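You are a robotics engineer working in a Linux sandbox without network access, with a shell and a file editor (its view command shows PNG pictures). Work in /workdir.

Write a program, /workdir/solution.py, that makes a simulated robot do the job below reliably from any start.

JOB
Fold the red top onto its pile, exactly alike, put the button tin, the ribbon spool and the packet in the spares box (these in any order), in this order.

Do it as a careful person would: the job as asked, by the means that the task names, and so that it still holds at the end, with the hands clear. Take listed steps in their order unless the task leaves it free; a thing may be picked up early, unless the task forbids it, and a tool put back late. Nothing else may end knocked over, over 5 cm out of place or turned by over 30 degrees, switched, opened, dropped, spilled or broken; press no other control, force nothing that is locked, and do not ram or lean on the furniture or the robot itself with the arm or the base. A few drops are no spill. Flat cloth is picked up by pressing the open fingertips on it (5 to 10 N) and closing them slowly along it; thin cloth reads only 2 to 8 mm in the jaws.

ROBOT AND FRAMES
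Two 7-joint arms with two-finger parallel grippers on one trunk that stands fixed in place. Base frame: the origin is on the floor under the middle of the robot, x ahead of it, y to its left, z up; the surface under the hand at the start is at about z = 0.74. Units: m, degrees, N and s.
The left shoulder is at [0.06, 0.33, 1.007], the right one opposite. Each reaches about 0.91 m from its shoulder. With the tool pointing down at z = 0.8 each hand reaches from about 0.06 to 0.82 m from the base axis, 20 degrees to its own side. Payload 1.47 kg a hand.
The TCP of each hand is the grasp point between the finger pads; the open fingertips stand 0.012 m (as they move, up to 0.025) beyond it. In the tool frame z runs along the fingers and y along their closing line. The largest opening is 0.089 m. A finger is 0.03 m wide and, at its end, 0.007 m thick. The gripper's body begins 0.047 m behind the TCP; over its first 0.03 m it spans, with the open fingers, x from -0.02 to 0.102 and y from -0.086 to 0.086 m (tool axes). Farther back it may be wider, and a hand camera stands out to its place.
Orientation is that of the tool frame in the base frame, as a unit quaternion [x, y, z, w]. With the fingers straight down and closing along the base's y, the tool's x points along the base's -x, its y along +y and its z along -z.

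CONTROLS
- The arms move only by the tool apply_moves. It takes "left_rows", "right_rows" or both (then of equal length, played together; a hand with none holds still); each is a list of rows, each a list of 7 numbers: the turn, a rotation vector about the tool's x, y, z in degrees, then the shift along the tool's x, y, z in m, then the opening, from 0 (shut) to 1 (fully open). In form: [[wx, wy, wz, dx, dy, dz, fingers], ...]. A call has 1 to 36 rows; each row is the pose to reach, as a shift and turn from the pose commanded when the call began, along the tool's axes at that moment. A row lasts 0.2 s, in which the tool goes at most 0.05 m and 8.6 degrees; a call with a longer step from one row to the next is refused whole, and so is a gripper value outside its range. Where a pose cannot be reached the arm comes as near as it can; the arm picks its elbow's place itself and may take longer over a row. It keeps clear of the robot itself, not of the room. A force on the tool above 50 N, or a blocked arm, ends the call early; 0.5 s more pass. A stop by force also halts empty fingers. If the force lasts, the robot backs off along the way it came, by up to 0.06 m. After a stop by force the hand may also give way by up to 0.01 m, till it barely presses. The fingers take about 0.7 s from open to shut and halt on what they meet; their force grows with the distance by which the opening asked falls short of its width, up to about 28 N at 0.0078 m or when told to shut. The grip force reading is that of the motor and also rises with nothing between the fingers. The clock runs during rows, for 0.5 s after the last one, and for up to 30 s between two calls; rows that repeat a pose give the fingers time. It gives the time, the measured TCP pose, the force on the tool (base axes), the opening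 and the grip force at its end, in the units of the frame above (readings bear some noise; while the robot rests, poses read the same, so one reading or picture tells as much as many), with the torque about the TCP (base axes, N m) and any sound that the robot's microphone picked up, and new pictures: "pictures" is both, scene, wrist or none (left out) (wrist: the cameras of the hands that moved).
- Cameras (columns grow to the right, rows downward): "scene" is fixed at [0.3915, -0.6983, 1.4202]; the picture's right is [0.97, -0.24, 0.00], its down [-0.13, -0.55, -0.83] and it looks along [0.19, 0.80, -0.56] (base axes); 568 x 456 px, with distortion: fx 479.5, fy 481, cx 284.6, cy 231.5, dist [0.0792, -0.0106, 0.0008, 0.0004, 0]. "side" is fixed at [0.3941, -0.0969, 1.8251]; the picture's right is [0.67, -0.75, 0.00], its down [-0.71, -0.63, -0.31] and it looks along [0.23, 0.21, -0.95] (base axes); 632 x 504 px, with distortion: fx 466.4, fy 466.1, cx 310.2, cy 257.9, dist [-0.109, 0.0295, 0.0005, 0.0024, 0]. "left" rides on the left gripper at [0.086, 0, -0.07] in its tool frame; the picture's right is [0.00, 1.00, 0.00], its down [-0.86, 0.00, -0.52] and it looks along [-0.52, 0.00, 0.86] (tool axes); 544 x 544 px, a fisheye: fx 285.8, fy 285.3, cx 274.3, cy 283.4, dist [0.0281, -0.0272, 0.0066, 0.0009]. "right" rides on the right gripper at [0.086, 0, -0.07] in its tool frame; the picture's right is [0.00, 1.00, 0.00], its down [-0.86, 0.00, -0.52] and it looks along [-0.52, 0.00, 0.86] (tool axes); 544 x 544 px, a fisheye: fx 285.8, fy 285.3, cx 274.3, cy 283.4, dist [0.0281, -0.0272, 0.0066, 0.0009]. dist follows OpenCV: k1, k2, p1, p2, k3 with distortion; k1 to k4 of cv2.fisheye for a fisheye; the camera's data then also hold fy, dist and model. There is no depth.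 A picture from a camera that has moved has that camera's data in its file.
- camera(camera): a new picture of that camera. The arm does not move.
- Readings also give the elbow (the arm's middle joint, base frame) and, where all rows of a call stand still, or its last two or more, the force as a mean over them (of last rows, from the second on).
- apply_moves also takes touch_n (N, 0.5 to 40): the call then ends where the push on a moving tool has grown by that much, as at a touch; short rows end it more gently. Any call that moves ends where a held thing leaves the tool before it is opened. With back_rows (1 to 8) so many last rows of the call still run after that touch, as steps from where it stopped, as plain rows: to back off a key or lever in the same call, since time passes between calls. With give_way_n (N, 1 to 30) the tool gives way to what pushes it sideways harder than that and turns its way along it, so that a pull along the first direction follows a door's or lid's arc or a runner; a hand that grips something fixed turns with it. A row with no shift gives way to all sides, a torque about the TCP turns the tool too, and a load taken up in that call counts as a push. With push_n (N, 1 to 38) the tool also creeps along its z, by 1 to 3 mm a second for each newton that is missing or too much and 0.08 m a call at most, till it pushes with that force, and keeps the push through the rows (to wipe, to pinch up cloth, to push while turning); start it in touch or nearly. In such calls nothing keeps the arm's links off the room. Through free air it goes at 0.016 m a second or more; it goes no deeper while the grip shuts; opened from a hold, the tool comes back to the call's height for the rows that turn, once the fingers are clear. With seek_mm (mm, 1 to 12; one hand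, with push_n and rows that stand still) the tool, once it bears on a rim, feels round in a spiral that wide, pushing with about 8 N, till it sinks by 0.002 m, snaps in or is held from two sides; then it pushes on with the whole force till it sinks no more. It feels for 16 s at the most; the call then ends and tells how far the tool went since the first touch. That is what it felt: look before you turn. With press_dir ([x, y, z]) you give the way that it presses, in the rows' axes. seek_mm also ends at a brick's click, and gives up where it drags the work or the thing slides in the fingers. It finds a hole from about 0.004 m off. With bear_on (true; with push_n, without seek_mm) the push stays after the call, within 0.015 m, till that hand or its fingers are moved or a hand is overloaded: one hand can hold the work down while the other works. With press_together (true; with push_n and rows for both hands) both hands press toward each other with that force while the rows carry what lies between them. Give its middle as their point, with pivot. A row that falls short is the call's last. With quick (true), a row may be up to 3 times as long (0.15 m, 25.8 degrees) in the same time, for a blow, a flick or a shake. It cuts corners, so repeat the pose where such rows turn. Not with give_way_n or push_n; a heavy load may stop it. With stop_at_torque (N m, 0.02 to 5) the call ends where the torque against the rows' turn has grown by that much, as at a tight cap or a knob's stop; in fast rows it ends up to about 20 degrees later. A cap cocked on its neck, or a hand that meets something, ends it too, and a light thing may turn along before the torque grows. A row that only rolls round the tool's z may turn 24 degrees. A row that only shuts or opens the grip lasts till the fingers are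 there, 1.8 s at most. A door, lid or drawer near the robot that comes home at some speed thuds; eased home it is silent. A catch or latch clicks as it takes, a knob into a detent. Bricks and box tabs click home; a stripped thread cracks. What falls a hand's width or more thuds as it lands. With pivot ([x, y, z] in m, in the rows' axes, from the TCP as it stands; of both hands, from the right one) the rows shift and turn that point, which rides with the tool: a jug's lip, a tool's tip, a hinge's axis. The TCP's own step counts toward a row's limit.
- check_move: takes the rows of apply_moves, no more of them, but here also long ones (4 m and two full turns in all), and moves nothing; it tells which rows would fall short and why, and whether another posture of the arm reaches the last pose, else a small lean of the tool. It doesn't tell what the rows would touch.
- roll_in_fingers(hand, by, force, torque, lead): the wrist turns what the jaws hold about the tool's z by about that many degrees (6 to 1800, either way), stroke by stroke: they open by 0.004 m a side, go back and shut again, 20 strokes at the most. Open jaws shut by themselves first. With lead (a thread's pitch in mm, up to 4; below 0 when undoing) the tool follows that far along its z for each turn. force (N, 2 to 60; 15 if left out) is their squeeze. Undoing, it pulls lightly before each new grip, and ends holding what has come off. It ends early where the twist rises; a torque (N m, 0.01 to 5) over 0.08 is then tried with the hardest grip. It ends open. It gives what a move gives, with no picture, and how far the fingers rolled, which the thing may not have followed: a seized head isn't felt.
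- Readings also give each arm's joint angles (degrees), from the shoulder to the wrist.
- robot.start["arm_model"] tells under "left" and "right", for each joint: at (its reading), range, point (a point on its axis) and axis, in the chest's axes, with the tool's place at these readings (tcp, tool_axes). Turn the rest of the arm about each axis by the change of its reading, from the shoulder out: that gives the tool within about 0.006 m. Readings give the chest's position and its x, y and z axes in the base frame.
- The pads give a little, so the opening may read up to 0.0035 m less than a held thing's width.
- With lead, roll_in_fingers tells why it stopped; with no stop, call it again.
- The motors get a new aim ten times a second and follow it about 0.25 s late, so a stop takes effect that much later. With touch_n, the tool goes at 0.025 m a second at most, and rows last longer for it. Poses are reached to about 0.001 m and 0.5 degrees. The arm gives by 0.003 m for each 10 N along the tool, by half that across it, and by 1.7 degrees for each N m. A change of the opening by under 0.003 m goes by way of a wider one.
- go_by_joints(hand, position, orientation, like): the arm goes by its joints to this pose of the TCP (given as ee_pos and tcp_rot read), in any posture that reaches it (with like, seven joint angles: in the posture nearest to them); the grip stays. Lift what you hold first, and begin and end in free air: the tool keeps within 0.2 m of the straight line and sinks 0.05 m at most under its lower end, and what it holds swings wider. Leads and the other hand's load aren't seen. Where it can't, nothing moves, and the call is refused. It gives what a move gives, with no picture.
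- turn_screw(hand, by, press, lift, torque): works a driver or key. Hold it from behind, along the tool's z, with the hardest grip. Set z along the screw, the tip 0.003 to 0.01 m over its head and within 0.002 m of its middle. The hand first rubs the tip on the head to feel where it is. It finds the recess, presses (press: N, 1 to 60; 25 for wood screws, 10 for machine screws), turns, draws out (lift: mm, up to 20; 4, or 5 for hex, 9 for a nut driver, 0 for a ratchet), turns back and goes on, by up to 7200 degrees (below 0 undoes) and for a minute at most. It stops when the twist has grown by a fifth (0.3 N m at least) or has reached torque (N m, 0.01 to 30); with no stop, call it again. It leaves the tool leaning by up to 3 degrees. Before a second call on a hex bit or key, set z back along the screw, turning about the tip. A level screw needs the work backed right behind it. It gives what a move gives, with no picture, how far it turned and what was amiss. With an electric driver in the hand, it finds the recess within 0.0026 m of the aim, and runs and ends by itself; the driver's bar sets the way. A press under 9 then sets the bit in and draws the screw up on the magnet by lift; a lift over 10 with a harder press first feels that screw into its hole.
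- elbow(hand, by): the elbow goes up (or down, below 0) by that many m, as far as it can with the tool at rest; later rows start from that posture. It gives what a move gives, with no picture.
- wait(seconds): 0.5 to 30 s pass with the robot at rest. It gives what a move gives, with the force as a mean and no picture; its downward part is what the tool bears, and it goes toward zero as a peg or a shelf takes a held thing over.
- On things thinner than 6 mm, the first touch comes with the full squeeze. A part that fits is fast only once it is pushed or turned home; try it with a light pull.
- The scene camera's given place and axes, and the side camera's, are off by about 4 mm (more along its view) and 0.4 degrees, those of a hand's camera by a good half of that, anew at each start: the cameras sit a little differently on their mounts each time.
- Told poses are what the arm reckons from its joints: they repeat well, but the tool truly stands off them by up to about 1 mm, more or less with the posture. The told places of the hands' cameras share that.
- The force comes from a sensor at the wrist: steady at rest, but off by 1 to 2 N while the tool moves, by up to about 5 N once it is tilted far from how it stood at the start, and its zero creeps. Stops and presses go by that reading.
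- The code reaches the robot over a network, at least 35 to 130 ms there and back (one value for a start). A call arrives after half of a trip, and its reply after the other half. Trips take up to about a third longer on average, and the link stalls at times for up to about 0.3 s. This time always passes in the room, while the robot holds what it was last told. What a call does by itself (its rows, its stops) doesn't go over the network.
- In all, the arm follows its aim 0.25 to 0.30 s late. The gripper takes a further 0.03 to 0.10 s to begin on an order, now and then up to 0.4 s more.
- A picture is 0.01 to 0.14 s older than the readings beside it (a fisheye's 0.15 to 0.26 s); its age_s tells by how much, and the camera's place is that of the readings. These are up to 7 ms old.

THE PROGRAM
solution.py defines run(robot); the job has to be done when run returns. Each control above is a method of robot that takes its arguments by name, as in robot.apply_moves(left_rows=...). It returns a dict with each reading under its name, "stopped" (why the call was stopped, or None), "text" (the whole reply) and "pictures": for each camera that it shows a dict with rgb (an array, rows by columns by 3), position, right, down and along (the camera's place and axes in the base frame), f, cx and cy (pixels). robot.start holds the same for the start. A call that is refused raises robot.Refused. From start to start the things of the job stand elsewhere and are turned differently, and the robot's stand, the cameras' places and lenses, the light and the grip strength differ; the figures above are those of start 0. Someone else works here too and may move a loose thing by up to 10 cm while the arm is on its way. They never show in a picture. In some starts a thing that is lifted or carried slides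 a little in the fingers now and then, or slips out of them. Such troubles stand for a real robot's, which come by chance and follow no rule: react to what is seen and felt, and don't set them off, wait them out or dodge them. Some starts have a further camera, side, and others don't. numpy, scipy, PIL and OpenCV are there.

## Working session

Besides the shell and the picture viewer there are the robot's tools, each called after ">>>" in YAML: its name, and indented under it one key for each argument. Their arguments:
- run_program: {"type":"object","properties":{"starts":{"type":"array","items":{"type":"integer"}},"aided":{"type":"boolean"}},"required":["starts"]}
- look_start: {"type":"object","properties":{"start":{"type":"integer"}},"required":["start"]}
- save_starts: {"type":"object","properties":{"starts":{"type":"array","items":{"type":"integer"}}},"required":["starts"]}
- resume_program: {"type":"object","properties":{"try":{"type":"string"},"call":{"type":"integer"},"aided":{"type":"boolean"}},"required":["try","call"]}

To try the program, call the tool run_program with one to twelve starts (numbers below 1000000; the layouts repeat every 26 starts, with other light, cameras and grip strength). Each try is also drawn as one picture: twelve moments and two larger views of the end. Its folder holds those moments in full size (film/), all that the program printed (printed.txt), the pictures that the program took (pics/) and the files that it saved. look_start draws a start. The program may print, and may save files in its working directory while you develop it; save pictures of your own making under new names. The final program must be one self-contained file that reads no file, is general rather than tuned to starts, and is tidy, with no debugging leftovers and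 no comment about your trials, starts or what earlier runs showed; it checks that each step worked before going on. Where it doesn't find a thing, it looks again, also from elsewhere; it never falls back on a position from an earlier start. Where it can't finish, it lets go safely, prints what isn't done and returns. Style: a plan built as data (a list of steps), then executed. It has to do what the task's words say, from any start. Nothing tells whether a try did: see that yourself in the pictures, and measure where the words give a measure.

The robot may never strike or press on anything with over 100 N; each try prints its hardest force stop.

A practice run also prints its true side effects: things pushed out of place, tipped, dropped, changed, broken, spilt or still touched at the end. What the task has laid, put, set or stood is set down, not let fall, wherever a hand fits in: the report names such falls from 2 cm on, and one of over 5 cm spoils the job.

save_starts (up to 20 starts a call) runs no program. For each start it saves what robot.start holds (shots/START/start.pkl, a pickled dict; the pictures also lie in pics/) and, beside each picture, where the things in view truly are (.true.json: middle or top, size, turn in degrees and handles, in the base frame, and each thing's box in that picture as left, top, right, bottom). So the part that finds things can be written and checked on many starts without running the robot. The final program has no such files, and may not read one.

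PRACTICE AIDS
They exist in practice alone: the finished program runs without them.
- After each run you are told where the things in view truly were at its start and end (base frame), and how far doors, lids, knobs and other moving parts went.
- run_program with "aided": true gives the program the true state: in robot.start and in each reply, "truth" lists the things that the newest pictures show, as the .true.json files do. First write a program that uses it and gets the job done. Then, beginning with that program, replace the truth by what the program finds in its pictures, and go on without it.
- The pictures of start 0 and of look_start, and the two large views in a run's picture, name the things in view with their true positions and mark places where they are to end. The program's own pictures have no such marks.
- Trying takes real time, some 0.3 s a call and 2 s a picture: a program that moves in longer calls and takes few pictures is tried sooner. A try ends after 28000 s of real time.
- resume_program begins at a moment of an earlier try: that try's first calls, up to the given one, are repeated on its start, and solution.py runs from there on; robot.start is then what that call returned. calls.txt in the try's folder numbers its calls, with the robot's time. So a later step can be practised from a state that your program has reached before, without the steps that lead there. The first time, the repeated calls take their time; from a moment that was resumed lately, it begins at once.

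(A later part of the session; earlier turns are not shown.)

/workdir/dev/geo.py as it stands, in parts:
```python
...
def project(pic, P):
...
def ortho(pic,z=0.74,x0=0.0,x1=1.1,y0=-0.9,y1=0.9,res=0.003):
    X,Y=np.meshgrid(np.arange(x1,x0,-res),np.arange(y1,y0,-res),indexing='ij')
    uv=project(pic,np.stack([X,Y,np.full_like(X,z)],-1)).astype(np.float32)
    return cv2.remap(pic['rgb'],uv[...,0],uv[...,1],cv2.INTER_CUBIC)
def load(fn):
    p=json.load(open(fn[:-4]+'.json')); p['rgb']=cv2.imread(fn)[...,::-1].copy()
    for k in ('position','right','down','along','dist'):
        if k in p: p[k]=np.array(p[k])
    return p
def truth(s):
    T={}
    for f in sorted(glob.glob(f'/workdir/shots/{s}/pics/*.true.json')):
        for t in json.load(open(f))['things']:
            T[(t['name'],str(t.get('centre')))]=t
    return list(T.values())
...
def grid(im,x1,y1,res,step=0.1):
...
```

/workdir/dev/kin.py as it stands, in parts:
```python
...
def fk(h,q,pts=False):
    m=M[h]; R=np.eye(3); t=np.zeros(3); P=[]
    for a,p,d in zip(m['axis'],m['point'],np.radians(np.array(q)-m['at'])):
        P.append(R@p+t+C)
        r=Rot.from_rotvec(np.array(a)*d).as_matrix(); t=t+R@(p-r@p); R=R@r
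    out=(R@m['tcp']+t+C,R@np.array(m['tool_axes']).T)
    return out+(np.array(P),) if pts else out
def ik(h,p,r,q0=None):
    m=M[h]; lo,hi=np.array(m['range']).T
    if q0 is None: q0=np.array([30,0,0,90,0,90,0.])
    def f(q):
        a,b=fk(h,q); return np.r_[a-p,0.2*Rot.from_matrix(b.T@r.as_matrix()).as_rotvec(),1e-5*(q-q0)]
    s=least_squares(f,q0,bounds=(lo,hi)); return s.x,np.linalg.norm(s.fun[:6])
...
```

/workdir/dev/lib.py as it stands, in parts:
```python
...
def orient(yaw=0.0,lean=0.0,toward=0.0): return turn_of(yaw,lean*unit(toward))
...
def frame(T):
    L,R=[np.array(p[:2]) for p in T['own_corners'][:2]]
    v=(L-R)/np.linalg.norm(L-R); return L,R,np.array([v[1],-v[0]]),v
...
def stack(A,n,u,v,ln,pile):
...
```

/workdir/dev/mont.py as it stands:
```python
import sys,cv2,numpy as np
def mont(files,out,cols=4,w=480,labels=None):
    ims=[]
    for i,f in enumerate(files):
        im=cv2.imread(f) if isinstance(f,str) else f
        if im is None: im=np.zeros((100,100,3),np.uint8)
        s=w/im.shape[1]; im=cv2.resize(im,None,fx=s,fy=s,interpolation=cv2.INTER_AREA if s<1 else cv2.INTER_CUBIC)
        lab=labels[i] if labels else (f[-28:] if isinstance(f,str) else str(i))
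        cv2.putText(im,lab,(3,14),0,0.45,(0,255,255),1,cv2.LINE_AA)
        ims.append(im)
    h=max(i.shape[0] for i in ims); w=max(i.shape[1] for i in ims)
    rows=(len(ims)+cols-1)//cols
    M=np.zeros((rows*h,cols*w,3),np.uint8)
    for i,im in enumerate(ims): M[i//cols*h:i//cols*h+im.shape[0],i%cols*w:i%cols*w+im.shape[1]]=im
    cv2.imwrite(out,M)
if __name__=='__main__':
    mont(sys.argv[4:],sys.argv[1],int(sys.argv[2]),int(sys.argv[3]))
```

```bash
cd /workdir/dev; cat ../runs/008_start7/log.txt | cut -c1-130; python - <<'E'
from geo import *; from mont import mont
import glob
L=[grid(ortho(load(f),z=0.745,x0=0.25,x1=0.8,y0=-0.08,y1=0.55,res=0.0012)[...,::-1],0.8,0.55,0.0012) for f in sorted(glob.glob('../runs/008_start7/pics/*_left.png'))[-3:]]
L+=[cv2.imread(f)[180:456,150:490] for f in sorted(glob.glob('../runs/008_start7/pics/*_scene.png'))[-3:]]
mont(L,'a.png',3,525)
E
```

```text
{'name': 'folded red top', 'centre': [0.356, -0.349, 0.801], 'size': [0.189, 0.229, 0.021], 'yaw': -95.0, 'tilt': 0, 'foot_top_z':
[near] t=72.5/14  l:[0.526,0.08,0.768] F[0.5,0.2,0.1] w=44.0 f=0.0 r:[0.418,-0.28,1.071] F[-0.2,-0.5,0.2] w=88.8 f=0.1
[shut] t=74.8/30  l:[0.527,0.101,0.768] F[0.1,-1.3,4.9] w=2.8 f=7.3 r:[0.418,-0.28,1.071] F[-0.1,-0.6,0.2] w=88.8 f=0.1
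[folded] t=76.6/43  l:[0.526,0.209,0.777] F[0.0,0.3,0.5] w=2.8 f=6.5 r:[0.418,-0.28,1.071] F[0.0,0.0,0.0] w=88.8 f=0.1
[open] t=78.7/52  l:[0.527,0.239,0.896] F[0.0,-0.2,0.2] w=26.9 f=0.1 r:[0.418,-0.28,1.071] F[-0.2,-0.3,0.2] w=88.8 f=0.0
[look] t=80.7/54  l:[0.552,0.24,1.151] F[-0.3,0.0,0.3] w=88.5 f=0.0 r:[0.42,-0.28,1.074] F[-0.2,-0.4,0.1] w=88.8 f=0.1
  top [[0.74, 0.384, 0.742], [0.708, 0.086, 0.742], [0.499, 0.106, 0.747], [0.437, 0.402, 0.75]] neck [0.327, 0.236, 0.742] open 0
[near] t=84.2/65  l:[0.442,0.433,0.768] F[-1.4,-0.6,6.7] w=45.1 f=1.5 r:[0.42,-0.28,1.074] F[-0.2,-0.4,0.1] w=88.8 f=0.0
[shut] t=86.6/86  l:[0.443,0.412,0.77] F[0.6,1.3,6.6] w=4.5 f=27.9 r:[0.42,-0.28,1.074] F[-0.6,-0.3,0.2] w=88.8 f=0.0
[folded] t=88.6/104  l:[0.44,0.233,0.777] F[0.0,-0.1,0.9] w=4.5 f=28.0 r:[0.42,-0.28,1.074] F[-0.1,-0.5,0.1] w=88.8 f=0.0
[open] t=90.4/118  l:[0.441,0.204,0.896] F[0.2,0.1,0.4] w=26.0 f=0.1 r:[0.42,-0.28,1.074] F[-0.2,-0.4,-0.2] w=88.8 f=0.0
[look] t=92.7/120  l:[0.55,0.239,1.151] F[0.1,0.0,0.3] w=88.8 f=0.0 r:[0.42,-0.28,1.074] F[-0.3,-0.3,0.0] w=88.8 f=0.0
  top [[0.701, 0.393, 0.745], [0.708, 0.086, 0.742], [0.499, 0.105, 0.747], [0.432, 0.266, 0.762]] neck [0.327, 0.236, 0.742] open
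[near] t=96.2/129  l:[0.666,0.391,0.766] F[-1.0,0.0,6.0] w=44.8 f=0.7 r:[0.42,-0.28,1.074] F[-0.4,-0.5,-0.2] w=88.8 f=0.1
[shut] t=98.4/144  l:[0.666,0.37,0.767] F[0.4,1.2,4.7] w=0.0 f=0.3 r:[0.42,-0.28,1.074] F[-0.4,-0.6,0.0] w=88.8 f=0.0
[folded] t=100.4/157  l:[0.665,0.27,0.777] F[0.2,-0.1,0.1] w=0.0 f=0.1 r:[0.42,-0.28,1.074] F[-0.5,-0.5,0.0] w=88.8 f=0.2
[open] t=102.6/163  l:[0.665,0.241,0.897] F[0.1,0.1,0.6] w=26.9 f=0.0 r:[0.42,-0.28,1.074] F[-0.4,-0.2,0.2] w=88.8 f=0.0
[look] t=104.9/165  l:[0.55,0.239,1.152] F[0.1,0.3,0.5] w=88.8 f=0.0 r:[0.42,-0.28,1.074] F[0.0,-0.4,0.1] w=88.8 f=0.1
  top [[0.7, 0.393, 0.742], [0.708, 0.086, 0.742], [0.499, 0.105, 0.747], [0.432, 0.266, 0.762]] neck [0.327, 0.236, 0.742] open 0
```

View /workdir/dev/a.png

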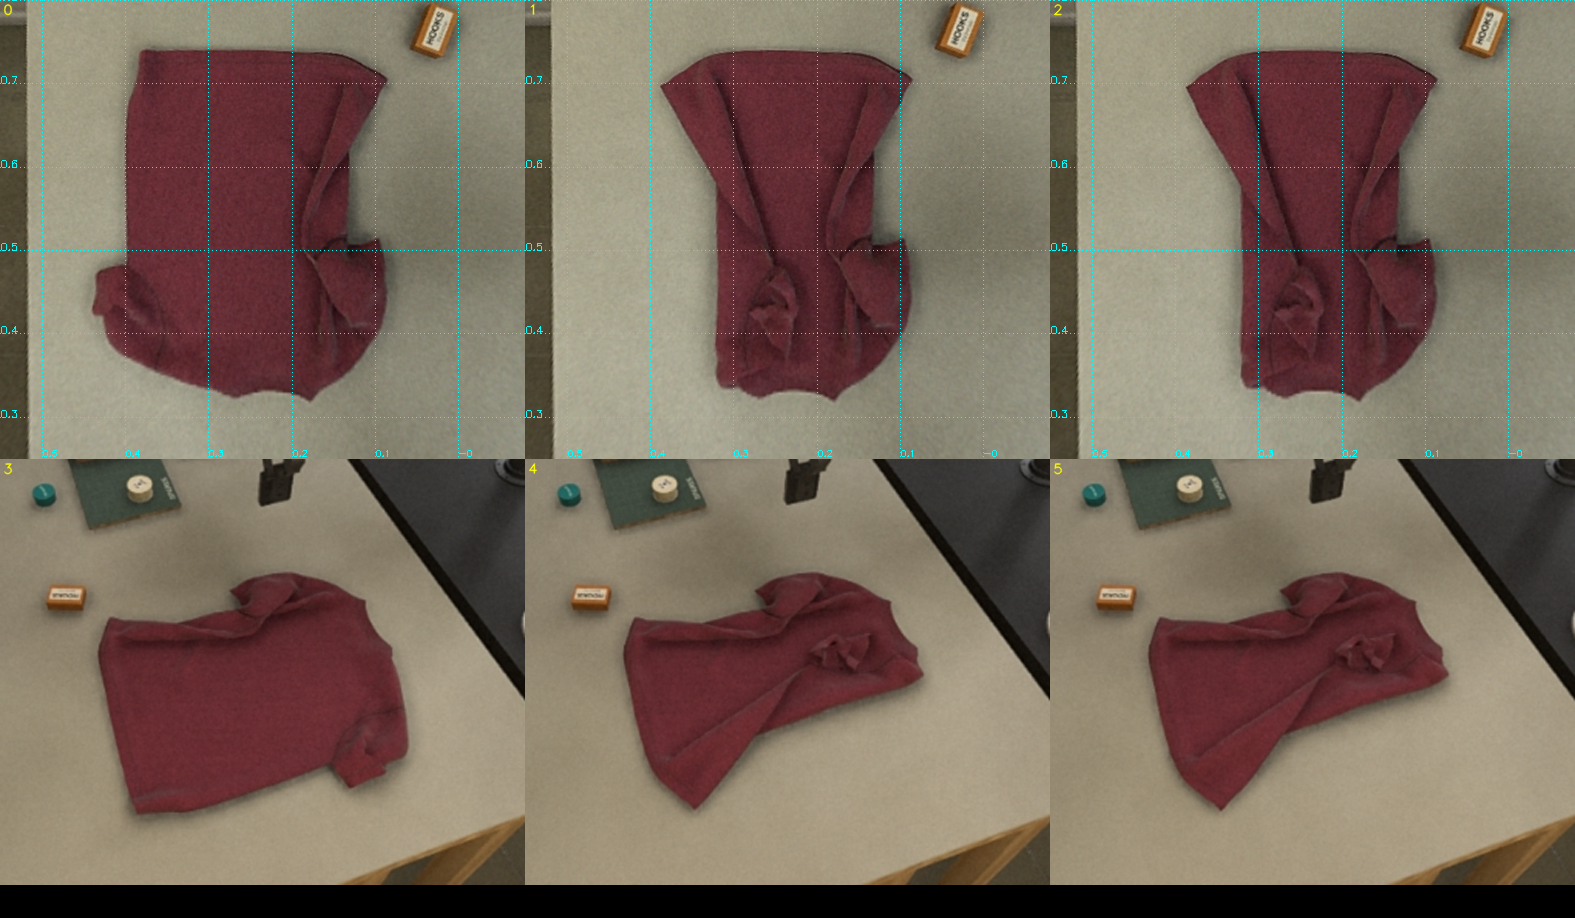

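```bash
cd /workdir/dev; for s in 5 6 7; do grep -m1 -A1 '^\[look' ../runs/007_start$s/log.txt | tail -1; done; grep '  top' ../runs/008_start7/log.txt | cut -c95-; python - <<'E'
from geo import *; from mont import mont
import math
L=[];lab=[]
for s in range(26):
    T=[t for t in truth(s) if t['name']=='red top'][0]
    f,n=np.array(T['own_corners'][2][:2]),np.array(T['own_corners'][3][:2]); m=(f+n)/2; e=(f-n)/np.linalg.norm(f-n); p=np.array([-e[1],e[0]])
    rel=lambda q:np.round([(np.array(q[:2])-m)@e,(np.array(q[:2])-m)@p],3).tolist()
    print(s,np.round(m,3),round(math.degrees(math.atan2(e[1],e[0]))),round(np.linalg.norm(f-n),3),rel(T['neck']),rel(T['own_corners'][0]),rel(T['own_corners'][1]),[c[2] for c in T['own_corners'][2:]])
    if s in (0,1,3,5,7,9):
        pic=load(f'../shots/{s}/pics/000_left.png')
        U,V=np.meshgrid(np.arange(0.16,-0.16,-0.0007),np.arange(0.16,-0.16,-0.0007),indexing='ij')
        P=np.concatenate([m+U[...,None]*e+V[...,None]*p,np.full(U.shape+(1,),0.743)],-1); uv=project(pic,P).astype(np.float32)
        im=cv2.remap(pic['rgb'],uv[...,0],uv[...,1],cv2.INTER_CUBIC)[...,::-1]
        L.append(np.ascontiguousarray((255*(im/255)**0.7).astype(np.uint8))); lab.append(str(s))
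mont(L,'a.png',3,457,lab)
E
```

```text
  top [[0.327, 0.351, 0.755], [0.348, 0.072, 0.742], [0.59, 0.013, 0.753], [0.591, 0.47, 0.752]] neck [0.519, 0.25, 0.742] open 0.68 z 0.768
  top [[0.331, 0.329, 0.742], [0.376, 0.021, 0.753], [0.647, -0.001, 0.746], [0.605, 0.392, 0.741]] neck [0.515, 0.178, 0.742] open 0.64 z 0.779
  top [[0.34, 0.405, 0.742], [0.35, 0.1, 0.752], [0.594, 0.021, 0.747], [0.587, 0.468, 0.754]] neck [0.527, 0.244, 0.742] open 0.66 z 0.782
]] neck [0.327, 0.236, 0.742] open 0.81 z 0.778
62]] neck [0.327, 0.236, 0.742] open 0.62 z 0.781
]] neck [0.327, 0.236, 0.742] open 0.62 z 0.782
0 [0.378 0.088] 10 0.204 [0.054, 0.068] [-0.044, -0.063] [-0.015, 0.004] [0.741, 0.741]
1 [0.414 0.174] 15 0.204 [0.054, 0.069] [-0.044, -0.062] [-0.015, 0.005] [0.741, 0.741]
2 [0.408 0.157] 17 0.203 [0.054, 0.068] [-0.044, -0.063] [-0.015, 0.003] [0.741, 0.741]
3 [0.414 0.049] 32 0.204 [0.054, 0.069] [-0.044, -0.062] [-0.014, 0.004] [0.741, 0.741]
4 [ 0.49  -0.008] 31 0.204 [0.054, 0.069] [-0.044, -0.062] [-0.015, 0.004] [0.741, 0.741]
5 [0.412 0.074] 36 0.205 [0.055, 0.068] [-0.044, -0.063] [-0.015, 0.004] [0.741, 0.741]
6 [0.436 0.04 ] 23 0.203 [0.054, 0.068] [-0.045, -0.062] [-0.014, 0.004] [0.741, 0.741]
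7 [0.432 0.09 ] 22 0.204 [0.054, 0.069] [-0.044, -0.063] [-0.014, 0.004] [0.741, 0.741]
8 [0.42  0.174] 37 0.204 [0.055, 0.069] [-0.044, -0.062] [-0.015, 0.005] [0.741, 0.741]
9 [0.481 0.044] 38 0.204 [0.055, 0.069] [-0.044, -0.062] [-0.014, 0.004] [0.741, 0.741]
10 [0.404 0.054] 40 0.204 [0.054, 0.069] [-0.045, -0.062] [-0.015, 0.004] [0.741, 0.741]
11 [0.5   0.159] 24 0.205 [0.054, 0.069] [-0.044, -0.062] [-0.014, 0.004] [0.741, 0.741]
12 [ 0.408 -0.054] 27 0.204 [0.054, 0.069] [-0.044, -0.063] [-0.014, 0.004] [0.741, 0.741]
13 [0.5   0.162] 21 0.204 [0.055, 0.069] [-0.044, -0.062] [-0.014, 0.004] [0.741, 0.741]
14 [0.428 0.094] 24 0.204 [0.054, 0.069] [-0.044, -0.062] [-0.014, 0.004] [0.741, 0.741]
15 [ 0.436 -0.048] 36 0.203 [0.053, 0.068] [-0.044, -0.062] [-0.015, 0.004] [0.741, 0.741]
16 [0.388 0.101] 21 0.203 [0.054, 0.068] [-0.044, -0.062] [-0.014, 0.003] [0.741, 0.741]
17 [ 0.426 -0.006] 36 0.203 [0.054, 0.068] [-0.044, -0.062] [-0.015, 0.004] [0.741, 0.741]
18 [0.484 0.1  ] 29 0.203 [0.054, 0.068] [-0.044, -0.062] [-0.015, 0.004] [0.741, 0.741]
19 [0.408 0.145] 10 0.204 [0.054, 0.069] [-0.045, -0.062] [-0.015, 0.004] [0.741, 0.741]
20 [0.462 0.163] 27 0.204 [0.054, 0.069] [-0.044, -0.063] [-0.014, 0.004] [0.741, 0.741]
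21 [0.426 0.142] 6 0.204 [0.054, 0.068] [-0.044, -0.062] [-0.014, 0.004] [0.741, 0.741]
22 [0.396 0.234] 17 0.204 [0.054, 0.068] [-0.044, -0.062] [-0.015, 0.004] [0.741, 0.741]
23 [0.432 0.066] 19 0.204 [0.054, 0.068] [-0.044, -0.063] [-0.015, 0.004] [0.741, 0.741]
24 [0.385 0.233] 6 0.204 [0.054, 0.068] [-0.044, -0.062] [-0.014, 0.004] [0.741, 0.741]
25 [0.412 0.086] 19 0.204 [0.054, 0.069] [-0.044, -0.062] [-0.015, 0.005] [0.741, 0.741]
```

View /workdir/dev/a.png

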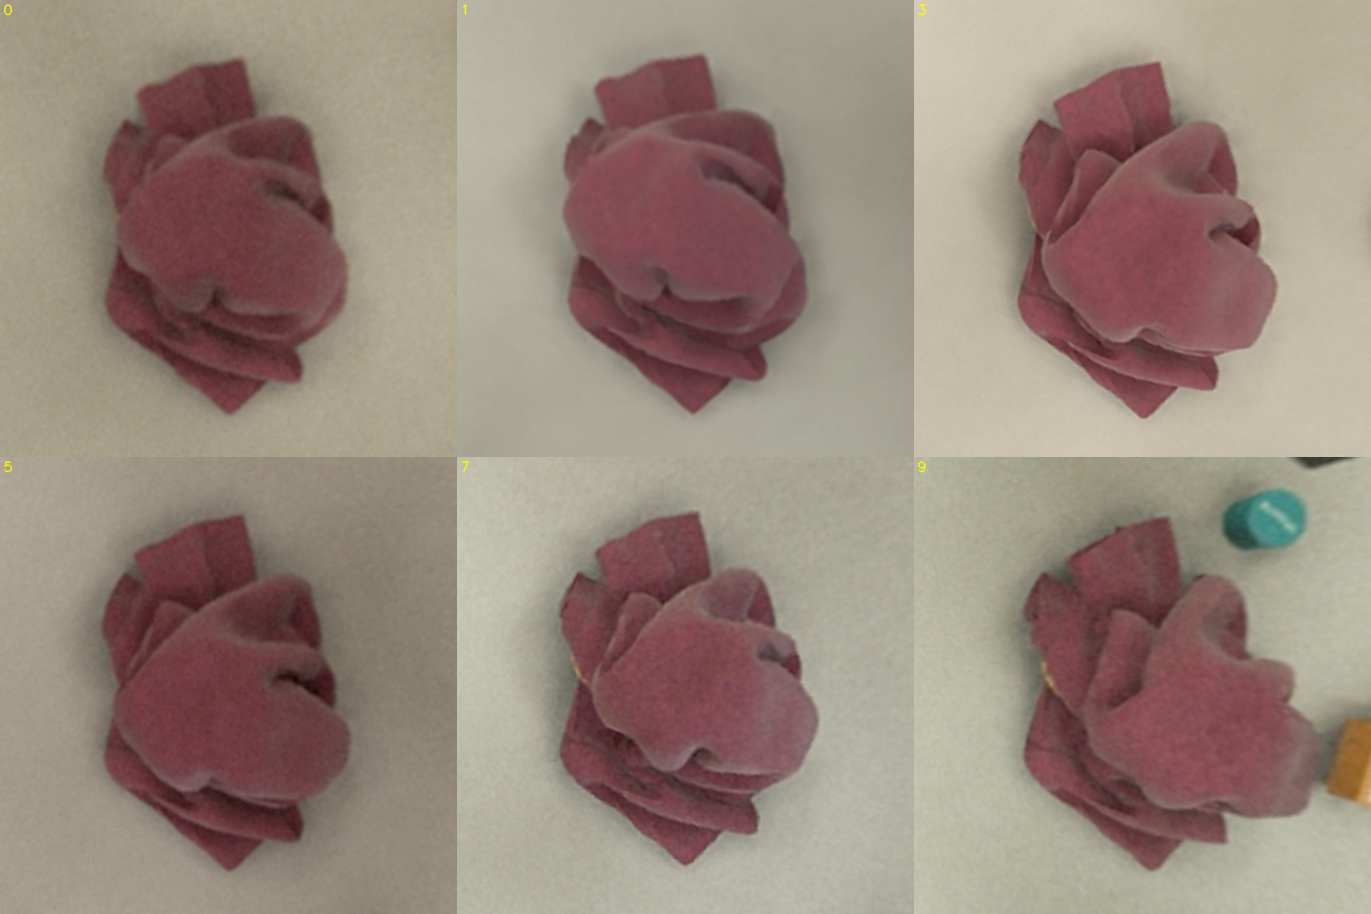

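```bash
cd /workdir/dev; python - <<'E'
from geo import *
for s in range(26):
    T=truth(s); g=lambda n:[t for t in T if t['name']==n and 'centre' in t]
    P=max(g('folded red top'),key=lambda t:t['centre'][2])
    f=lambda n:(str(g(n)[0]['centre'][:2]) if g(n) else '-').replace(' ','')
    print(s,'pile',P['centre'][:2],P['yaw'],'brd',f('spares board'),'box',f('spares box'),'tin',f('button tin'),'spool',f('ribbon spool'),'pk',f('packet'))
E
cat kin.py | head -50; cat mk.sh
```

```text
0 pile [0.36, -0.321] -90.0 brd [0.61,-0.26] box - tin [0.644,0.014] spool [0.545,-0.092] pk [0.549,-0.222]
1 pile [0.348, -0.272] -91.0 brd [0.611,-0.261] box [0.612,-0.341] tin [0.625,-0.229] spool [0.624,-0.037] pk [0.543,-0.081]
2 pile [0.353, -0.352] -92.0 brd - box [0.61,-0.34] tin [0.512,-0.096] spool [0.675,-0.186] pk [0.596,-0.166]
3 pile [0.368, -0.356] -90.0 brd - box [0.61,-0.34] tin [0.667,-0.219] spool [0.515,-0.117] pk [0.58,-0.212]
4 pile [0.365, -0.411] -88.0 brd [0.61,-0.36] box [0.655,-0.413] tin [0.6,-0.132] spool [0.701,-0.123] pk [0.667,-0.253]
5 pile [0.351, -0.345] -91.0 brd [0.621,-0.285] box [0.628,-0.364] tin [0.549,-0.124] spool [0.599,-0.239] pk [0.743,-0.17]
6 pile [0.356, -0.426] -89.0 brd [0.61,-0.36] box [0.661,-0.4] tin [0.618,-0.281] spool [0.723,-0.142] pk [0.76,-0.267]
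7 pile [0.356, -0.349] -95.0 brd - box - tin [0.76,-0.208] spool [0.594,-0.159] pk [0.764,0.033]
8 pile [0.36, -0.203] -89.0 brd - box - tin [0.746,-0.072] spool [0.602,0.017] pk [0.739,0.139]
9 pile [0.348, -0.36] -87.0 brd [0.61,-0.26] box [0.639,-0.295] tin [0.619,0.054] spool [0.703,-0.157] pk [0.529,-0.103]
10 pile [0.357, -0.333] -95.0 brd - box - tin [0.756,-0.261] spool [0.753,-0.165] pk [0.58,-0.105]
11 pile [0.468, -0.305] -89.0 brd - box - tin [0.698,-0.075] spool [0.752,-0.17] pk [0.625,-0.097]
12 pile [0.354, -0.428] -91.0 brd [0.626,-0.376] box [0.615,-0.456] tin [0.62,-0.125] spool [0.713,-0.136] pk [0.663,-0.331]
13 pile [0.349, -0.29] -87.0 brd - box - tin [0.629,-0.088] spool [0.756,-0.143] pk [0.698,0.013]
14 pile [0.36, -0.397] -85.0 brd - box - tin [0.569,-0.209] spool [0.597,-0.077] pk [0.759,-0.215]
15 pile [0.407, -0.38] -96.0 brd - box - tin [0.762,-0.271] spool [0.731,-0.153] pk [0.612,-0.211]
16 pile [0.357, -0.248] -94.0 brd [0.607,-0.271] box [0.662,-0.321] tin [0.753,-0.137] spool [0.662,-0.126] pk [0.659,0.021]
17 pile [0.356, -0.35] -96.0 brd [0.61,-0.31] box [0.61,-0.39] tin [0.739,-0.281] spool [0.691,-0.072] pk [0.663,-0.268]
18 pile [0.354, -0.312] -89.0 brd - box - tin [0.757,-0.121] spool [0.489,-0.015] pk [0.656,-0.035]
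19 pile [0.366, -0.332] -87.0 brd - box - tin [0.665,-0.097] spool [0.763,-0.2] pk [0.648,-0.212]
20 pile [0.361, -0.304] -90.0 brd [0.636,-0.201] box - tin [0.702,-0.037] spool [0.649,-0.165] pk [0.576,-0.018]
21 pile [0.347, -0.366] -89.0 brd [0.698,-0.283] box - tin [0.629,-0.068] spool [0.494,-0.044] pk [0.691,0.025]
22 pile [0.353, -0.245] -92.0 brd - box - tin [0.592,0.121] spool [0.739,-0.068] pk [0.5,-0.038]
23 pile [0.347, -0.351] -90.0 brd [0.61,-0.26] box [0.61,-0.34] tin [0.754,-0.09] spool [0.699,0.053] pk [0.605,-0.213]
import numpy as np, pickle
from scipy.spatial.transform import Rotation as Rot
from scipy.optimize import least_squares
from lib import orient
D=pickle.load(open('/workdir/shots/0/start.pkl','rb')); M=D['arm_model']; C=np.array(D['chest position'])
def fk(h,q,pts=False):
    m=M[h]; R=np.eye(3); t=np.zeros(3); P=[]
    for a,p,d in zip(m['axis'],m['point'],np.radians(np.array(q)-m['at'])):
        P.append(R@p+t+C)
        r=Rot.from_rotvec(np.array(a)*d).as_matrix(); t=t+R@(p-r@p); R=R@r
    out=(R@m['tcp']+t+C,R@np.array(m['tool_axes']).T)
    return out+(np.array(P),) if pts else out
def ik(h,p,r,q0=None):
    m=M[h]; lo,hi=np.array(m['range']).T
    if q0 is None: q0=np.array([30,0,0,90,0,90,0.])
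    def f(q):
        a,b=fk(h,q); return np.r_[a-p,0.2*Rot.from_matrix(b.T@r.as_matrix()).as_rotvec(),1e-5*(q-q0)]
    s=least_squares(f,q0,bounds=(lo,hi)); return s.x,np.linalg.norm(s.fun[:6])
if __name__=='__main__':
    for z in (0.765,0.85,1.0,1.1,1.2,1.3,1.35):
        out=[]
        for lean in (0,15,30,45,60,90):
            a,b=0.3,1.0
            for i in range(7):
                r=(a+b)/2
                q,e=ik('right',np.array([0.06+r,-0.33,z]),orient(180,lean,0))
                if e<0.001:a=r
                else:b=r
            out.append(round(a,2))
        print(z,out)
#!/bin/bash
cat /workdir/dev/lib.py "$@" > /workdir/solution.pyTraceback (most recent call last):
  File "<stdin>", line 4, in <module>
ValueError: max() iterable argument is empty
```

```bash
cd /workdir/dev; python - <<'E'
from kin import *
print(M['left']['range'])
for x in (0.20,0.23,0.26):
  for z in (0.765,1.05):
    for lean in (0,15):
        q,e=ik('left',np.array([x,0.36,z]),orient(180,lean,180)); P=fk('left',q,True)[2]
        print(x,z,lean,np.round(q),round(e,4),np.round(P[3],2),np.round(P[5],2))
E
ls ../shots/24/pics; python mont.py a.png 4 400 ../shots/{24,11,15,22}/pics/000_side.png ../shots/{24,11,15,22}/pics/000_scene.png
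```

```text
[[-175.0, 175.0], [-116.0, 118.0], [-175.0, 175.0], [-3.0, 181.0], [-175.0, 175.0], [-95.0, 178.0], [-175.0, 175.0]]
0.2 0.765 0 [  32. -111.  -94.  181.  -90.  115.   34.] 0.0197 [-0.14  0.52  0.9 ] [0.17 0.41 1.02]
0.2 0.765 15 [  0. -30. -14. 181. -14.  44.   0.] 0.0 [-0.04  0.34  1.29] [0.19 0.36 1.02]
0.2 1.05 0 [  9. -71.  -9. 149.  -9. 102.   5.] 0.0 [-0.2   0.38  1.15] [0.12 0.37 1.3 ]
0.2 1.05 15 [ 10. -56. -10. 142.  -8. 108.   4.] 0.0 [-0.15  0.38  1.21] [0.19 0.37 1.31]
0.23 0.765 0 [ 34. -95. -90. 181. -89.  95.  35.] 0.0021 [-0.15  0.54  0.98] [0.17 0.4  1.01]
0.23 0.765 15 [  5. -21. -16. 175. -13.  41.   1.] 0.0 [0.   0.35 1.3 ] [0.22 0.36 1.02]
0.23 1.05 0 [ 10. -64. -10. 147.  -9.  97.   4.] 0.0 [-0.18  0.38  1.18] [0.15 0.37 1.3 ]
0.23 1.05 15 [ 11. -49. -11. 140.  -7. 104.   4.] 0.0 [-0.12  0.38  1.24] [0.22 0.37 1.31]
0.26 0.765 0 [ 11. -29. -33. 181. -34.  28.  12.] 0.0 [-0.03  0.38  1.29] [0.19 0.38 1.01]
0.26 0.765 15 [  8. -14. -17. 169. -10.  39.   0.] 0.0 [0.04 0.35 1.3 ] [0.25 0.36 1.02]
0.26 1.05 0 [ 10. -58. -10. 145.  -9.  92.   4.] 0.0 [-0.16  0.38  1.21] [0.18 0.37 1.3 ]
0.26 1.05 15 [ 12. -43. -12. 137.  -7. 101.   3.] 0.0 [-0.1   0.37  1.26] [0.25 0.36 1.31]
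000_left.json
000_left.png
000_left.true.json
000_right.json
000_right.png
000_right.true.json
000_scene.json
000_scene.png
000_scene.true.json
000_side.json
000_side.png
000_side.true.json
```

View /workdir/dev/a.png

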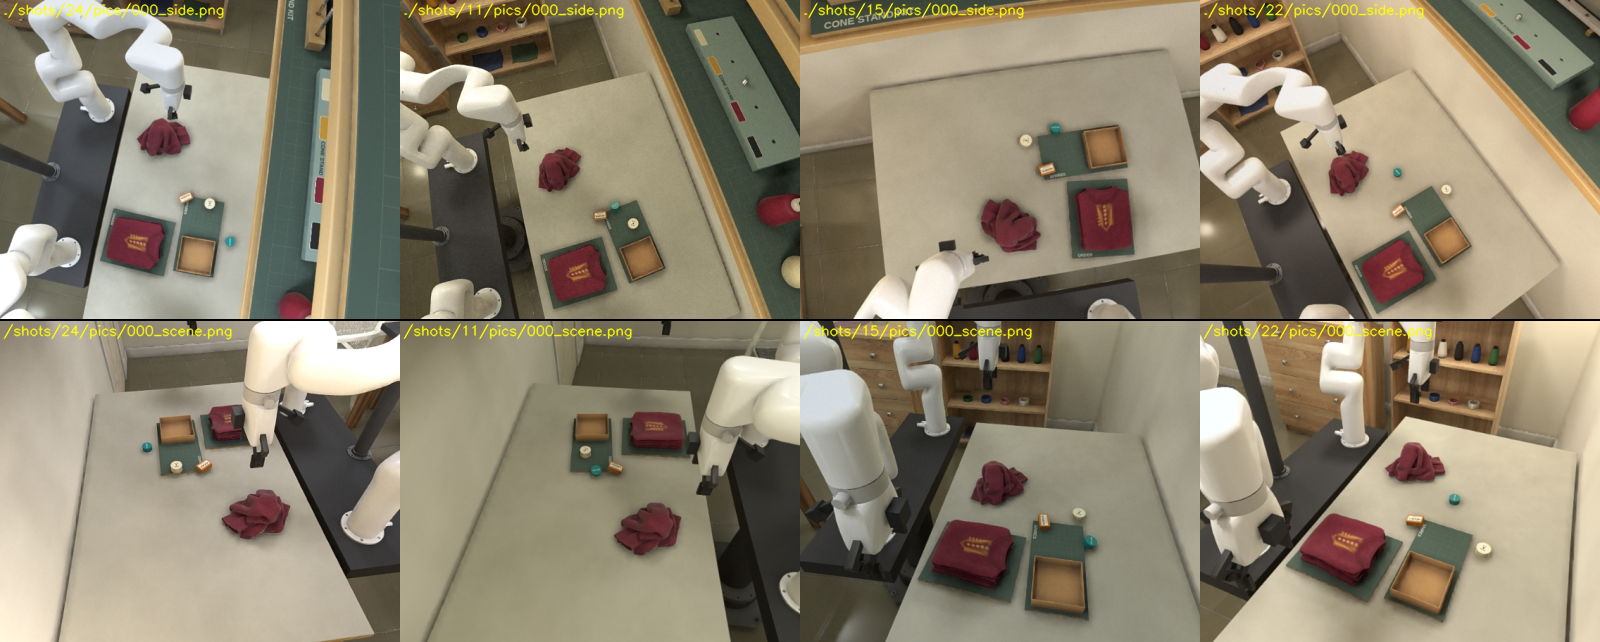

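```bash
cd /workdir/dev; cat > c1_base.py <<'E'
"""Fold the red top onto its pile, then put the three spares into the spares box."""
import math

import cv2
import numpy as np
from scipy import ndimage
from scipy.spatial.transform import Rotation

TABLE = 0.74
HANDS = ("left", "right")
SIDE = {"left": 1, "right": -1}
SHOULDER = {hand: np.array([0.06, 0.33 * side, 1.007]) for hand, side in SIDE.items()}
JAW = 0.089  # largest opening
TIP = 0.024  # the shut fingertips stand this far beyond the TCP
KEEP = math.nan  # in a waypoint: leave this number as it is


class Trouble(Exception):
    """A step did not go as planned."""


class Slipped(Trouble):
    """What was held has left the fingers."""


# ---------------------------------------------------------------- geometry

def unit(degrees):
    return np.array([math.cos(math.radians(degrees)), math.sin(math.radians(degrees))])


def heading(vector):
    return math.degrees(math.atan2(vector[1], vector[0]))


def length(vector):
    return float(np.linalg.norm(vector))


def wrap(degrees, period=360):
    return (degrees + period / 2) % period - period / 2


def pose(xy=(KEEP, KEEP), z=KEEP, yaw=KEEP, lean=(KEEP, KEEP), grip=KEEP):
    """A hand's pose: fingertip place, turn about the vertical, lean of the fingers, opening.

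    At yaw 180 the fingers close along y and the camera is on the far side.
    The lean is a horizontal vector, in degrees, toward which the fingers point.
    """
    return np.array([*xy, z, yaw, *lean, grip], float)


def rotation(state):
    tilt = Rotation.from_rotvec([state[5], -state[4], 0], degrees=True)
    return tilt * Rotation.from_euler("z", state[3], degrees=True) * Rotation.from_quat([0, 1, 0, 0])


def tcp(state):
    return state[:3] - rotation(state).apply([0, 0, TIP])


def clearance(state):
    """How far the lowest corner of the fingertips lies under the pose's point."""
    half = state[6] * JAW / 2
    short = 0.054 - math.sqrt(0.055 ** 2 - (half - 0.009) ** 2)
    corners = [[a * 0.011, b * (half + 0.004), -short] for a in (-1, 1) for b in (-1, 1)]
    return -rotation(state).apply(corners)[:, 2].min()


def stretch(hand, state):
    """Distance from the shoulder to the wrist that a pose needs."""
    along = rotation(state).apply([0, 0, 1])
    arm = tcp(state) - 0.247 * along - SHOULDER[hand]
    return math.hypot(arm @ along, length(arm - (arm @ along) * along) - 0.076)


def reach(hand, xy, z, yaw, lean=(0, 0), grip=KEEP, level=False):
    """That pose, leaning as much more as the arm needs; level keeps both fingertips at one height."""
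    out = unit(heading(xy - SHOULDER[hand][:2]))
    way = unit(yaw) * np.sign(unit(yaw) @ out) if level else out

    def leaning(more):
        return pose(xy, z, yaw, lean + more * way, grip)

    def strain(more):
        needed = stretch(hand, leaning(more))
        return abs(more) + 3000 * max(0, needed - 0.625) + 600 * max(0, 0.2 - needed)

    state = leaning(min(range(-30, 42, 2), key=strain) if strain(0) > 0 else 0)
    state[:2] -= out * max(0, stretch(hand, state) - 0.63) * 1.1
    return state


# ---------------------------------------------------------------- moving

class Arms:
    """Moves both hands through waypoints given in the base frame."""

    def __init__(self, robot):
        self.robot = robot
        self.reading = robot.start
        self.state = {}
        for hand in HANDS:
            width = self.width(hand)
            self.state[hand] = pose(grip=min(1.0, width / JAW) if width > 0.015 else 0.0)
            self.measure(hand)

    def width(self, hand):
        return self.reading[hand + "_gripper_width"]

    def force(self, hand):
        return np.array(self.reading[hand + "_wrist_force"])

    def measure(self, hand):
        turn = Rotation.from_quat(self.reading[hand + "_tcp_rot"])
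        along = turn.apply([0, 0, 1])
        place = self.reading[hand + "_ee_pos"] + TIP * along
        lean = math.degrees(math.acos(min(1.0, -along[2]))) * unit(heading(along))
        yaw = -(rotation(pose(yaw=0, lean=lean)).inv() * turn).as_rotvec(degrees=True)[2]
        about = heading(place - SHOULDER[hand]) + 180 + SIDE[hand] * self.reading[hand + "_joint angles"][6]
        self.state[hand] = pose(place[:2], place[2], about + wrap(yaw - about), lean, self.state[hand][6])

    def rows(self, hand, track):
        origin, back = tcp(self.state[hand]), rotation(self.state[hand]).inv()
        return [np.r_[(back * rotation(state)).as_rotvec(degrees=True), back.apply(tcp(state) - origin),
                      np.clip(state[6], 0, 1)].tolist() for state in track]

    def tracks(self, waypoints, speed):
        now = {hand: self.state[hand] for hand in HANDS if any(hand in point for point in waypoints)}
        tracks = {hand: [] for hand in now}
        for point in waypoints:
            steps = {hand: np.nan_to_num(point.get(hand, pose()) - now[hand]) for hand in now}
            count = point.get("rows", 1)
            for step in steps.values():
                turn = math.hypot(abs(step[3]) + 0.4 * length(step[4:6]), length(step[4:6]))
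                count = max(count, math.ceil(length(step[:3]) / (0.2 * point.get("speed", speed))), math.ceil(turn / 8))
            for hand, step in steps.items():
                tracks[hand] += [now[hand] + step * (i + 1) / count for i in range(count)]
                now[hand] = tracks[hand][-1]
        return tracks

    def move(self, *waypoints, speed=0.22, **options):
        """Each waypoint maps hands to poses; "rows" and "speed" in it slow that stretch down."""
        tracks = self.tracks(waypoints, speed)
        for first in range(0, max(map(len, tracks.values())), 36):
            part = {hand: track[first:first + 36] for hand, track in tracks.items()}
            rows = {hand + "_rows": self.rows(hand, track) for hand, track in part.items()}
            self.reading = self.robot.apply_moves(**rows, **options)
            stopped = self.reading["stopped"]
            missed = max(length(tcp(track[-1]) - self.reading[hand + "_ee_pos"]) for hand, track in part.items())
            for hand, track in part.items():
                self.state[hand] = track[-1].copy()
                if stopped or missed > 0.012 or "push_n" in options:
                    self.measure(hand)
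            if stopped and "left the tool" in stopped:
                raise Slipped(stopped)
            if "touch_n" in options and stopped:
                return
            if stopped or (missed > 0.012 and "push_n" not in options):
                raise Trouble(stopped or "a hand fell short of its pose")

    def home(self, hand):
        """Bring an arm to its plain posture, out of the other's way."""
        side = SIDE[hand]
        goal = pose((0.42, 0.28 * side), 1.05, 180, (0, 0))
        bearing = heading(goal[:2] - SHOULDER[hand][:2])
        self.reading = self.robot.go_by_joints(
            hand=hand, position=tcp(goal).tolist(), orientation=rotation(goal).as_quat().tolist(),
            like=[-side * bearing, -10, 0, 110, 0, 80, -side * bearing])
        self.measure(hand)

    def look(self, hand, xy, z=1.13, **others):
        """A picture from above a place, taken once the hand stands still."""
        self.move({hand: reach(hand, xy, z, 180, grip=1), **others}, {hand: pose()})
        return self.robot.camera(camera=hand)["pictures"][hand]


def parked(hand):
    return pose((0.42, 0.3 * SIDE[hand]), 1.05, 180, (0, 0), 1)


# ---------------------------------------------------------------- seeing

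def project(picture, points):
    """Pixel places of base-frame points; far outside the picture where they aren't in view."""
    rays = np.asarray(points, float) - picture["position"]
    x, y, z = (rays @ np.asarray(picture[axis]) for axis in ("right", "down", "along"))
    radius = np.hypot(x, y) + 1e-12
    angle = np.arctan2(radius, z)
    scale = angle * np.polyval([*picture["dist"][3::-1], 1], angle ** 2) / radius
    pixels = np.stack([picture["f"] * scale * x + picture["cx"], picture["fy"] * scale * y + picture["cy"]], -1)
    return np.where(angle[..., None] < 1.2, pixels, -99).astype(np.float32)


def sample(picture, xy, z):
    """The picture's colours at a grid of places on the level z."""
    pixels = project(picture, np.dstack([xy, np.broadcast_to(z, xy.shape[:2])]))
    return cv2.remap(picture["rgb"].astype(np.float32), pixels[..., 0], pixels[..., 1], cv2.INTER_LINEAR)


def grid(x_range, y_range, step):
    return np.dstack(np.meshgrid(np.arange(*x_range, step), np.arange(*y_range, step), indexing="ij"))


def table_colour(picture):
    colours = sample(picture, grid((0.3, 0.95), (-0.6, 0.42), 0.01), TABLE).reshape(-1, 3)
    colours = colours[colours.min(1) > 0]
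    return np.median(colours[colours[:, 1] >= np.median(colours[:, 1])], axis=0)


def tints(picture, xy, z):
    """Colours as shares of the table's, which takes out the light and the camera's cast."""
    return sample(picture, xy, z) / table_colour(picture)


def red_patches(picture, z=TABLE + 0.004, x_range=(0.1, 0.96), y_range=(-0.65, 0.68), step=0.002):
    """The places covered by each piece of red cloth, as it would lie on the level z; largest first."""
    xy = grid(x_range, y_range, step)
    red, green, blue = np.moveaxis(cv2.GaussianBlur(tints(picture, xy, z), (0, 0), 0.7), -1, 0)
    mask = (red > 1.5 * green + 0.02) & (blue > 0.97 * green)
    labels, count = ndimage.label(ndimage.binary_opening(ndimage.binary_fill_holes(mask)))
    patches = [xy[labels == label] for label in range(1, count + 1)]
    return sorted((patch for patch in patches if len(patch) * step ** 2 > 0.008), key=len, reverse=True)


def farthest(points, way):
    """The point that lies farthest in a direction."""
    reach_out = points @ way
    return points[reach_out > reach_out.max() - 0.002].mean(0)


def table_edges(picture):
    """The table's near edge (x) and its left edge (y)."""
    xy = grid((0.1, 0.75), (0.0, 0.75), 0.003)
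    light = tints(picture, xy, TABLE)[..., 1]
    along = np.percentile(light[:, :130], 85, axis=1)
    across = np.median(light[80:], axis=0)
    near = np.argmax(along[3:90] - along[:87]) + 2
    left = np.argmax(across[120:-3] - across[123:]) + 121
    return xy[near, 0, 0], xy[0, left, 1]


def heap_ends(patch):
    """The two places of a heap that lie farthest apart, the nearer one first."""
    hull = cv2.convexHull(patch.astype(np.float32))[:, 0].astype(float)
    spans = np.linalg.norm(hull[:, None] - hull, axis=2)
    ends = sorted(hull[list(np.unravel_index(spans.argmax(), spans.shape))], key=lambda end: end[0])
    return ends


E
cat > t_heap.py <<'E'
exec(open('c1_base.py').read())
import geo
for s in range(26):
    T=[t for t in geo.truth(s) if t['name']=='red top'][0]
    f,n=np.array(T['own_corners'][2][:2]),np.array(T['own_corners'][3][:2]); m=(f+n)/2; e=(f-n)/np.linalg.norm(f-n); p=np.array([-e[1],e[0]])
    pic=geo.load(f'../shots/{s}/pics/000_left.png')
    P=red_patches(pic)
    if not P: print(s,'none'); continue
    h=max(P,key=lambda q:q.mean(0)[1])
    print(s,len(P),np.round(pic['position'],2),[np.round([(q-m)@e,(q-m)@p],3).tolist() for q in heap_ends(h)])
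import glob
for f in sorted(glob.glob('../runs/007_start*/pics/01*_left.png')): print(f,np.round(table_edges(geo.load(f)),3))
E
python t_heap.py
```

```text
0 2 [0.27 0.16 1.16] [[-0.128, -0.001], [0.116, -0.002]]
1 2 [0.27 0.16 1.17] [[-0.127, -0.006], [0.119, -0.008]]
2 2 [0.34 0.17 1.12] [[-0.125, -0.006], [0.12, -0.01]]
3 1 [0.35 0.16 1.1 ] [[-0.13, 0.002], [0.114, -0.007]]
4 2 [0.29 0.1  1.18] [[-0.127, -0.001], [0.117, -0.006]]
5 2 [0.36 0.14 1.11] [[-0.127, -0.0], [0.117, -0.006]]
6 2 [0.29 0.11 1.15] [[-0.124, -0.006], [0.122, -0.011]]
7 2 [0.31 0.23 1.14] [[-0.124, 0.0], [0.119, -0.005]]
8 2 [0.3  0.26 1.15] [[-0.126, -0.008], [0.118, -0.016]]
9 1 [0.36 0.28 1.1 ] [[-0.125, -0.004], [0.115, -0.014]]
10 2 [0.28 0.14 1.16] [[-0.126, -0.006], [0.117, -0.011]]
11 2 [0.33 0.21 1.16] [[-0.125, -0.004], [0.122, -0.01]]
12 1 [0.35 0.16 1.11] [[-0.125, -0.003], [0.115, -0.01]]
13 2 [0.27 0.17 1.17] [[-0.128, -0.005], [0.118, -0.007]]
14 2 [0.29 0.11 1.14] [[-0.124, -0.002], [0.123, -0.008]]
15 2 [0.29 0.12 1.18] [[-0.125, 0.001], [0.116, -0.008]]
16 2 [0.32 0.22 1.12] [[-0.125, 0.001], [0.117, -0.006]]
17 2 [0.28 0.14 1.17] [[-0.126, 0.002], [0.117, -0.009]]
18 1 [0.3  0.26 1.14] [[-0.127, -0.006], [0.119, -0.014]]
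19 2 [0.37 0.21 1.13] [[-0.127, -0.006], [0.117, -0.006]]
20 2 [0.32 0.22 1.13] [[-0.125, -0.001], [0.12, -0.007]]
21 1 [0.36 0.27 1.08] [[-0.127, -0.002], [0.12, -0.006]]
22 2 [0.31 0.23 1.15] [[-0.128, -0.006], [0.119, -0.006]]
23 2 [0.27 0.17 1.17] [[-0.125, 0.0], [0.121, -0.003]]
24 2 [0.37 0.27 1.16] [[-0.127, -0.01], [0.116, -0.01]]
25 1 [0.31 0.23 1.11] [[-0.127, -0.005], [0.116, -0.011]]
../runs/007_start0/pics/016_left.png [0.193 0.525]
../runs/007_start1/pics/017_left.png [0.19  0.528]
../runs/007_start2/pics/015_left.png [0.187 0.525]
../runs/007_start3/pics/015_left.png [0.19  0.528]
../runs/007_start5/pics/015_left.png [0.19  0.525]
../runs/007_start6/pics/015_left.png [0.187 0.429]
../runs/007_start7/pics/016_left.png [0.193 0.519]
```

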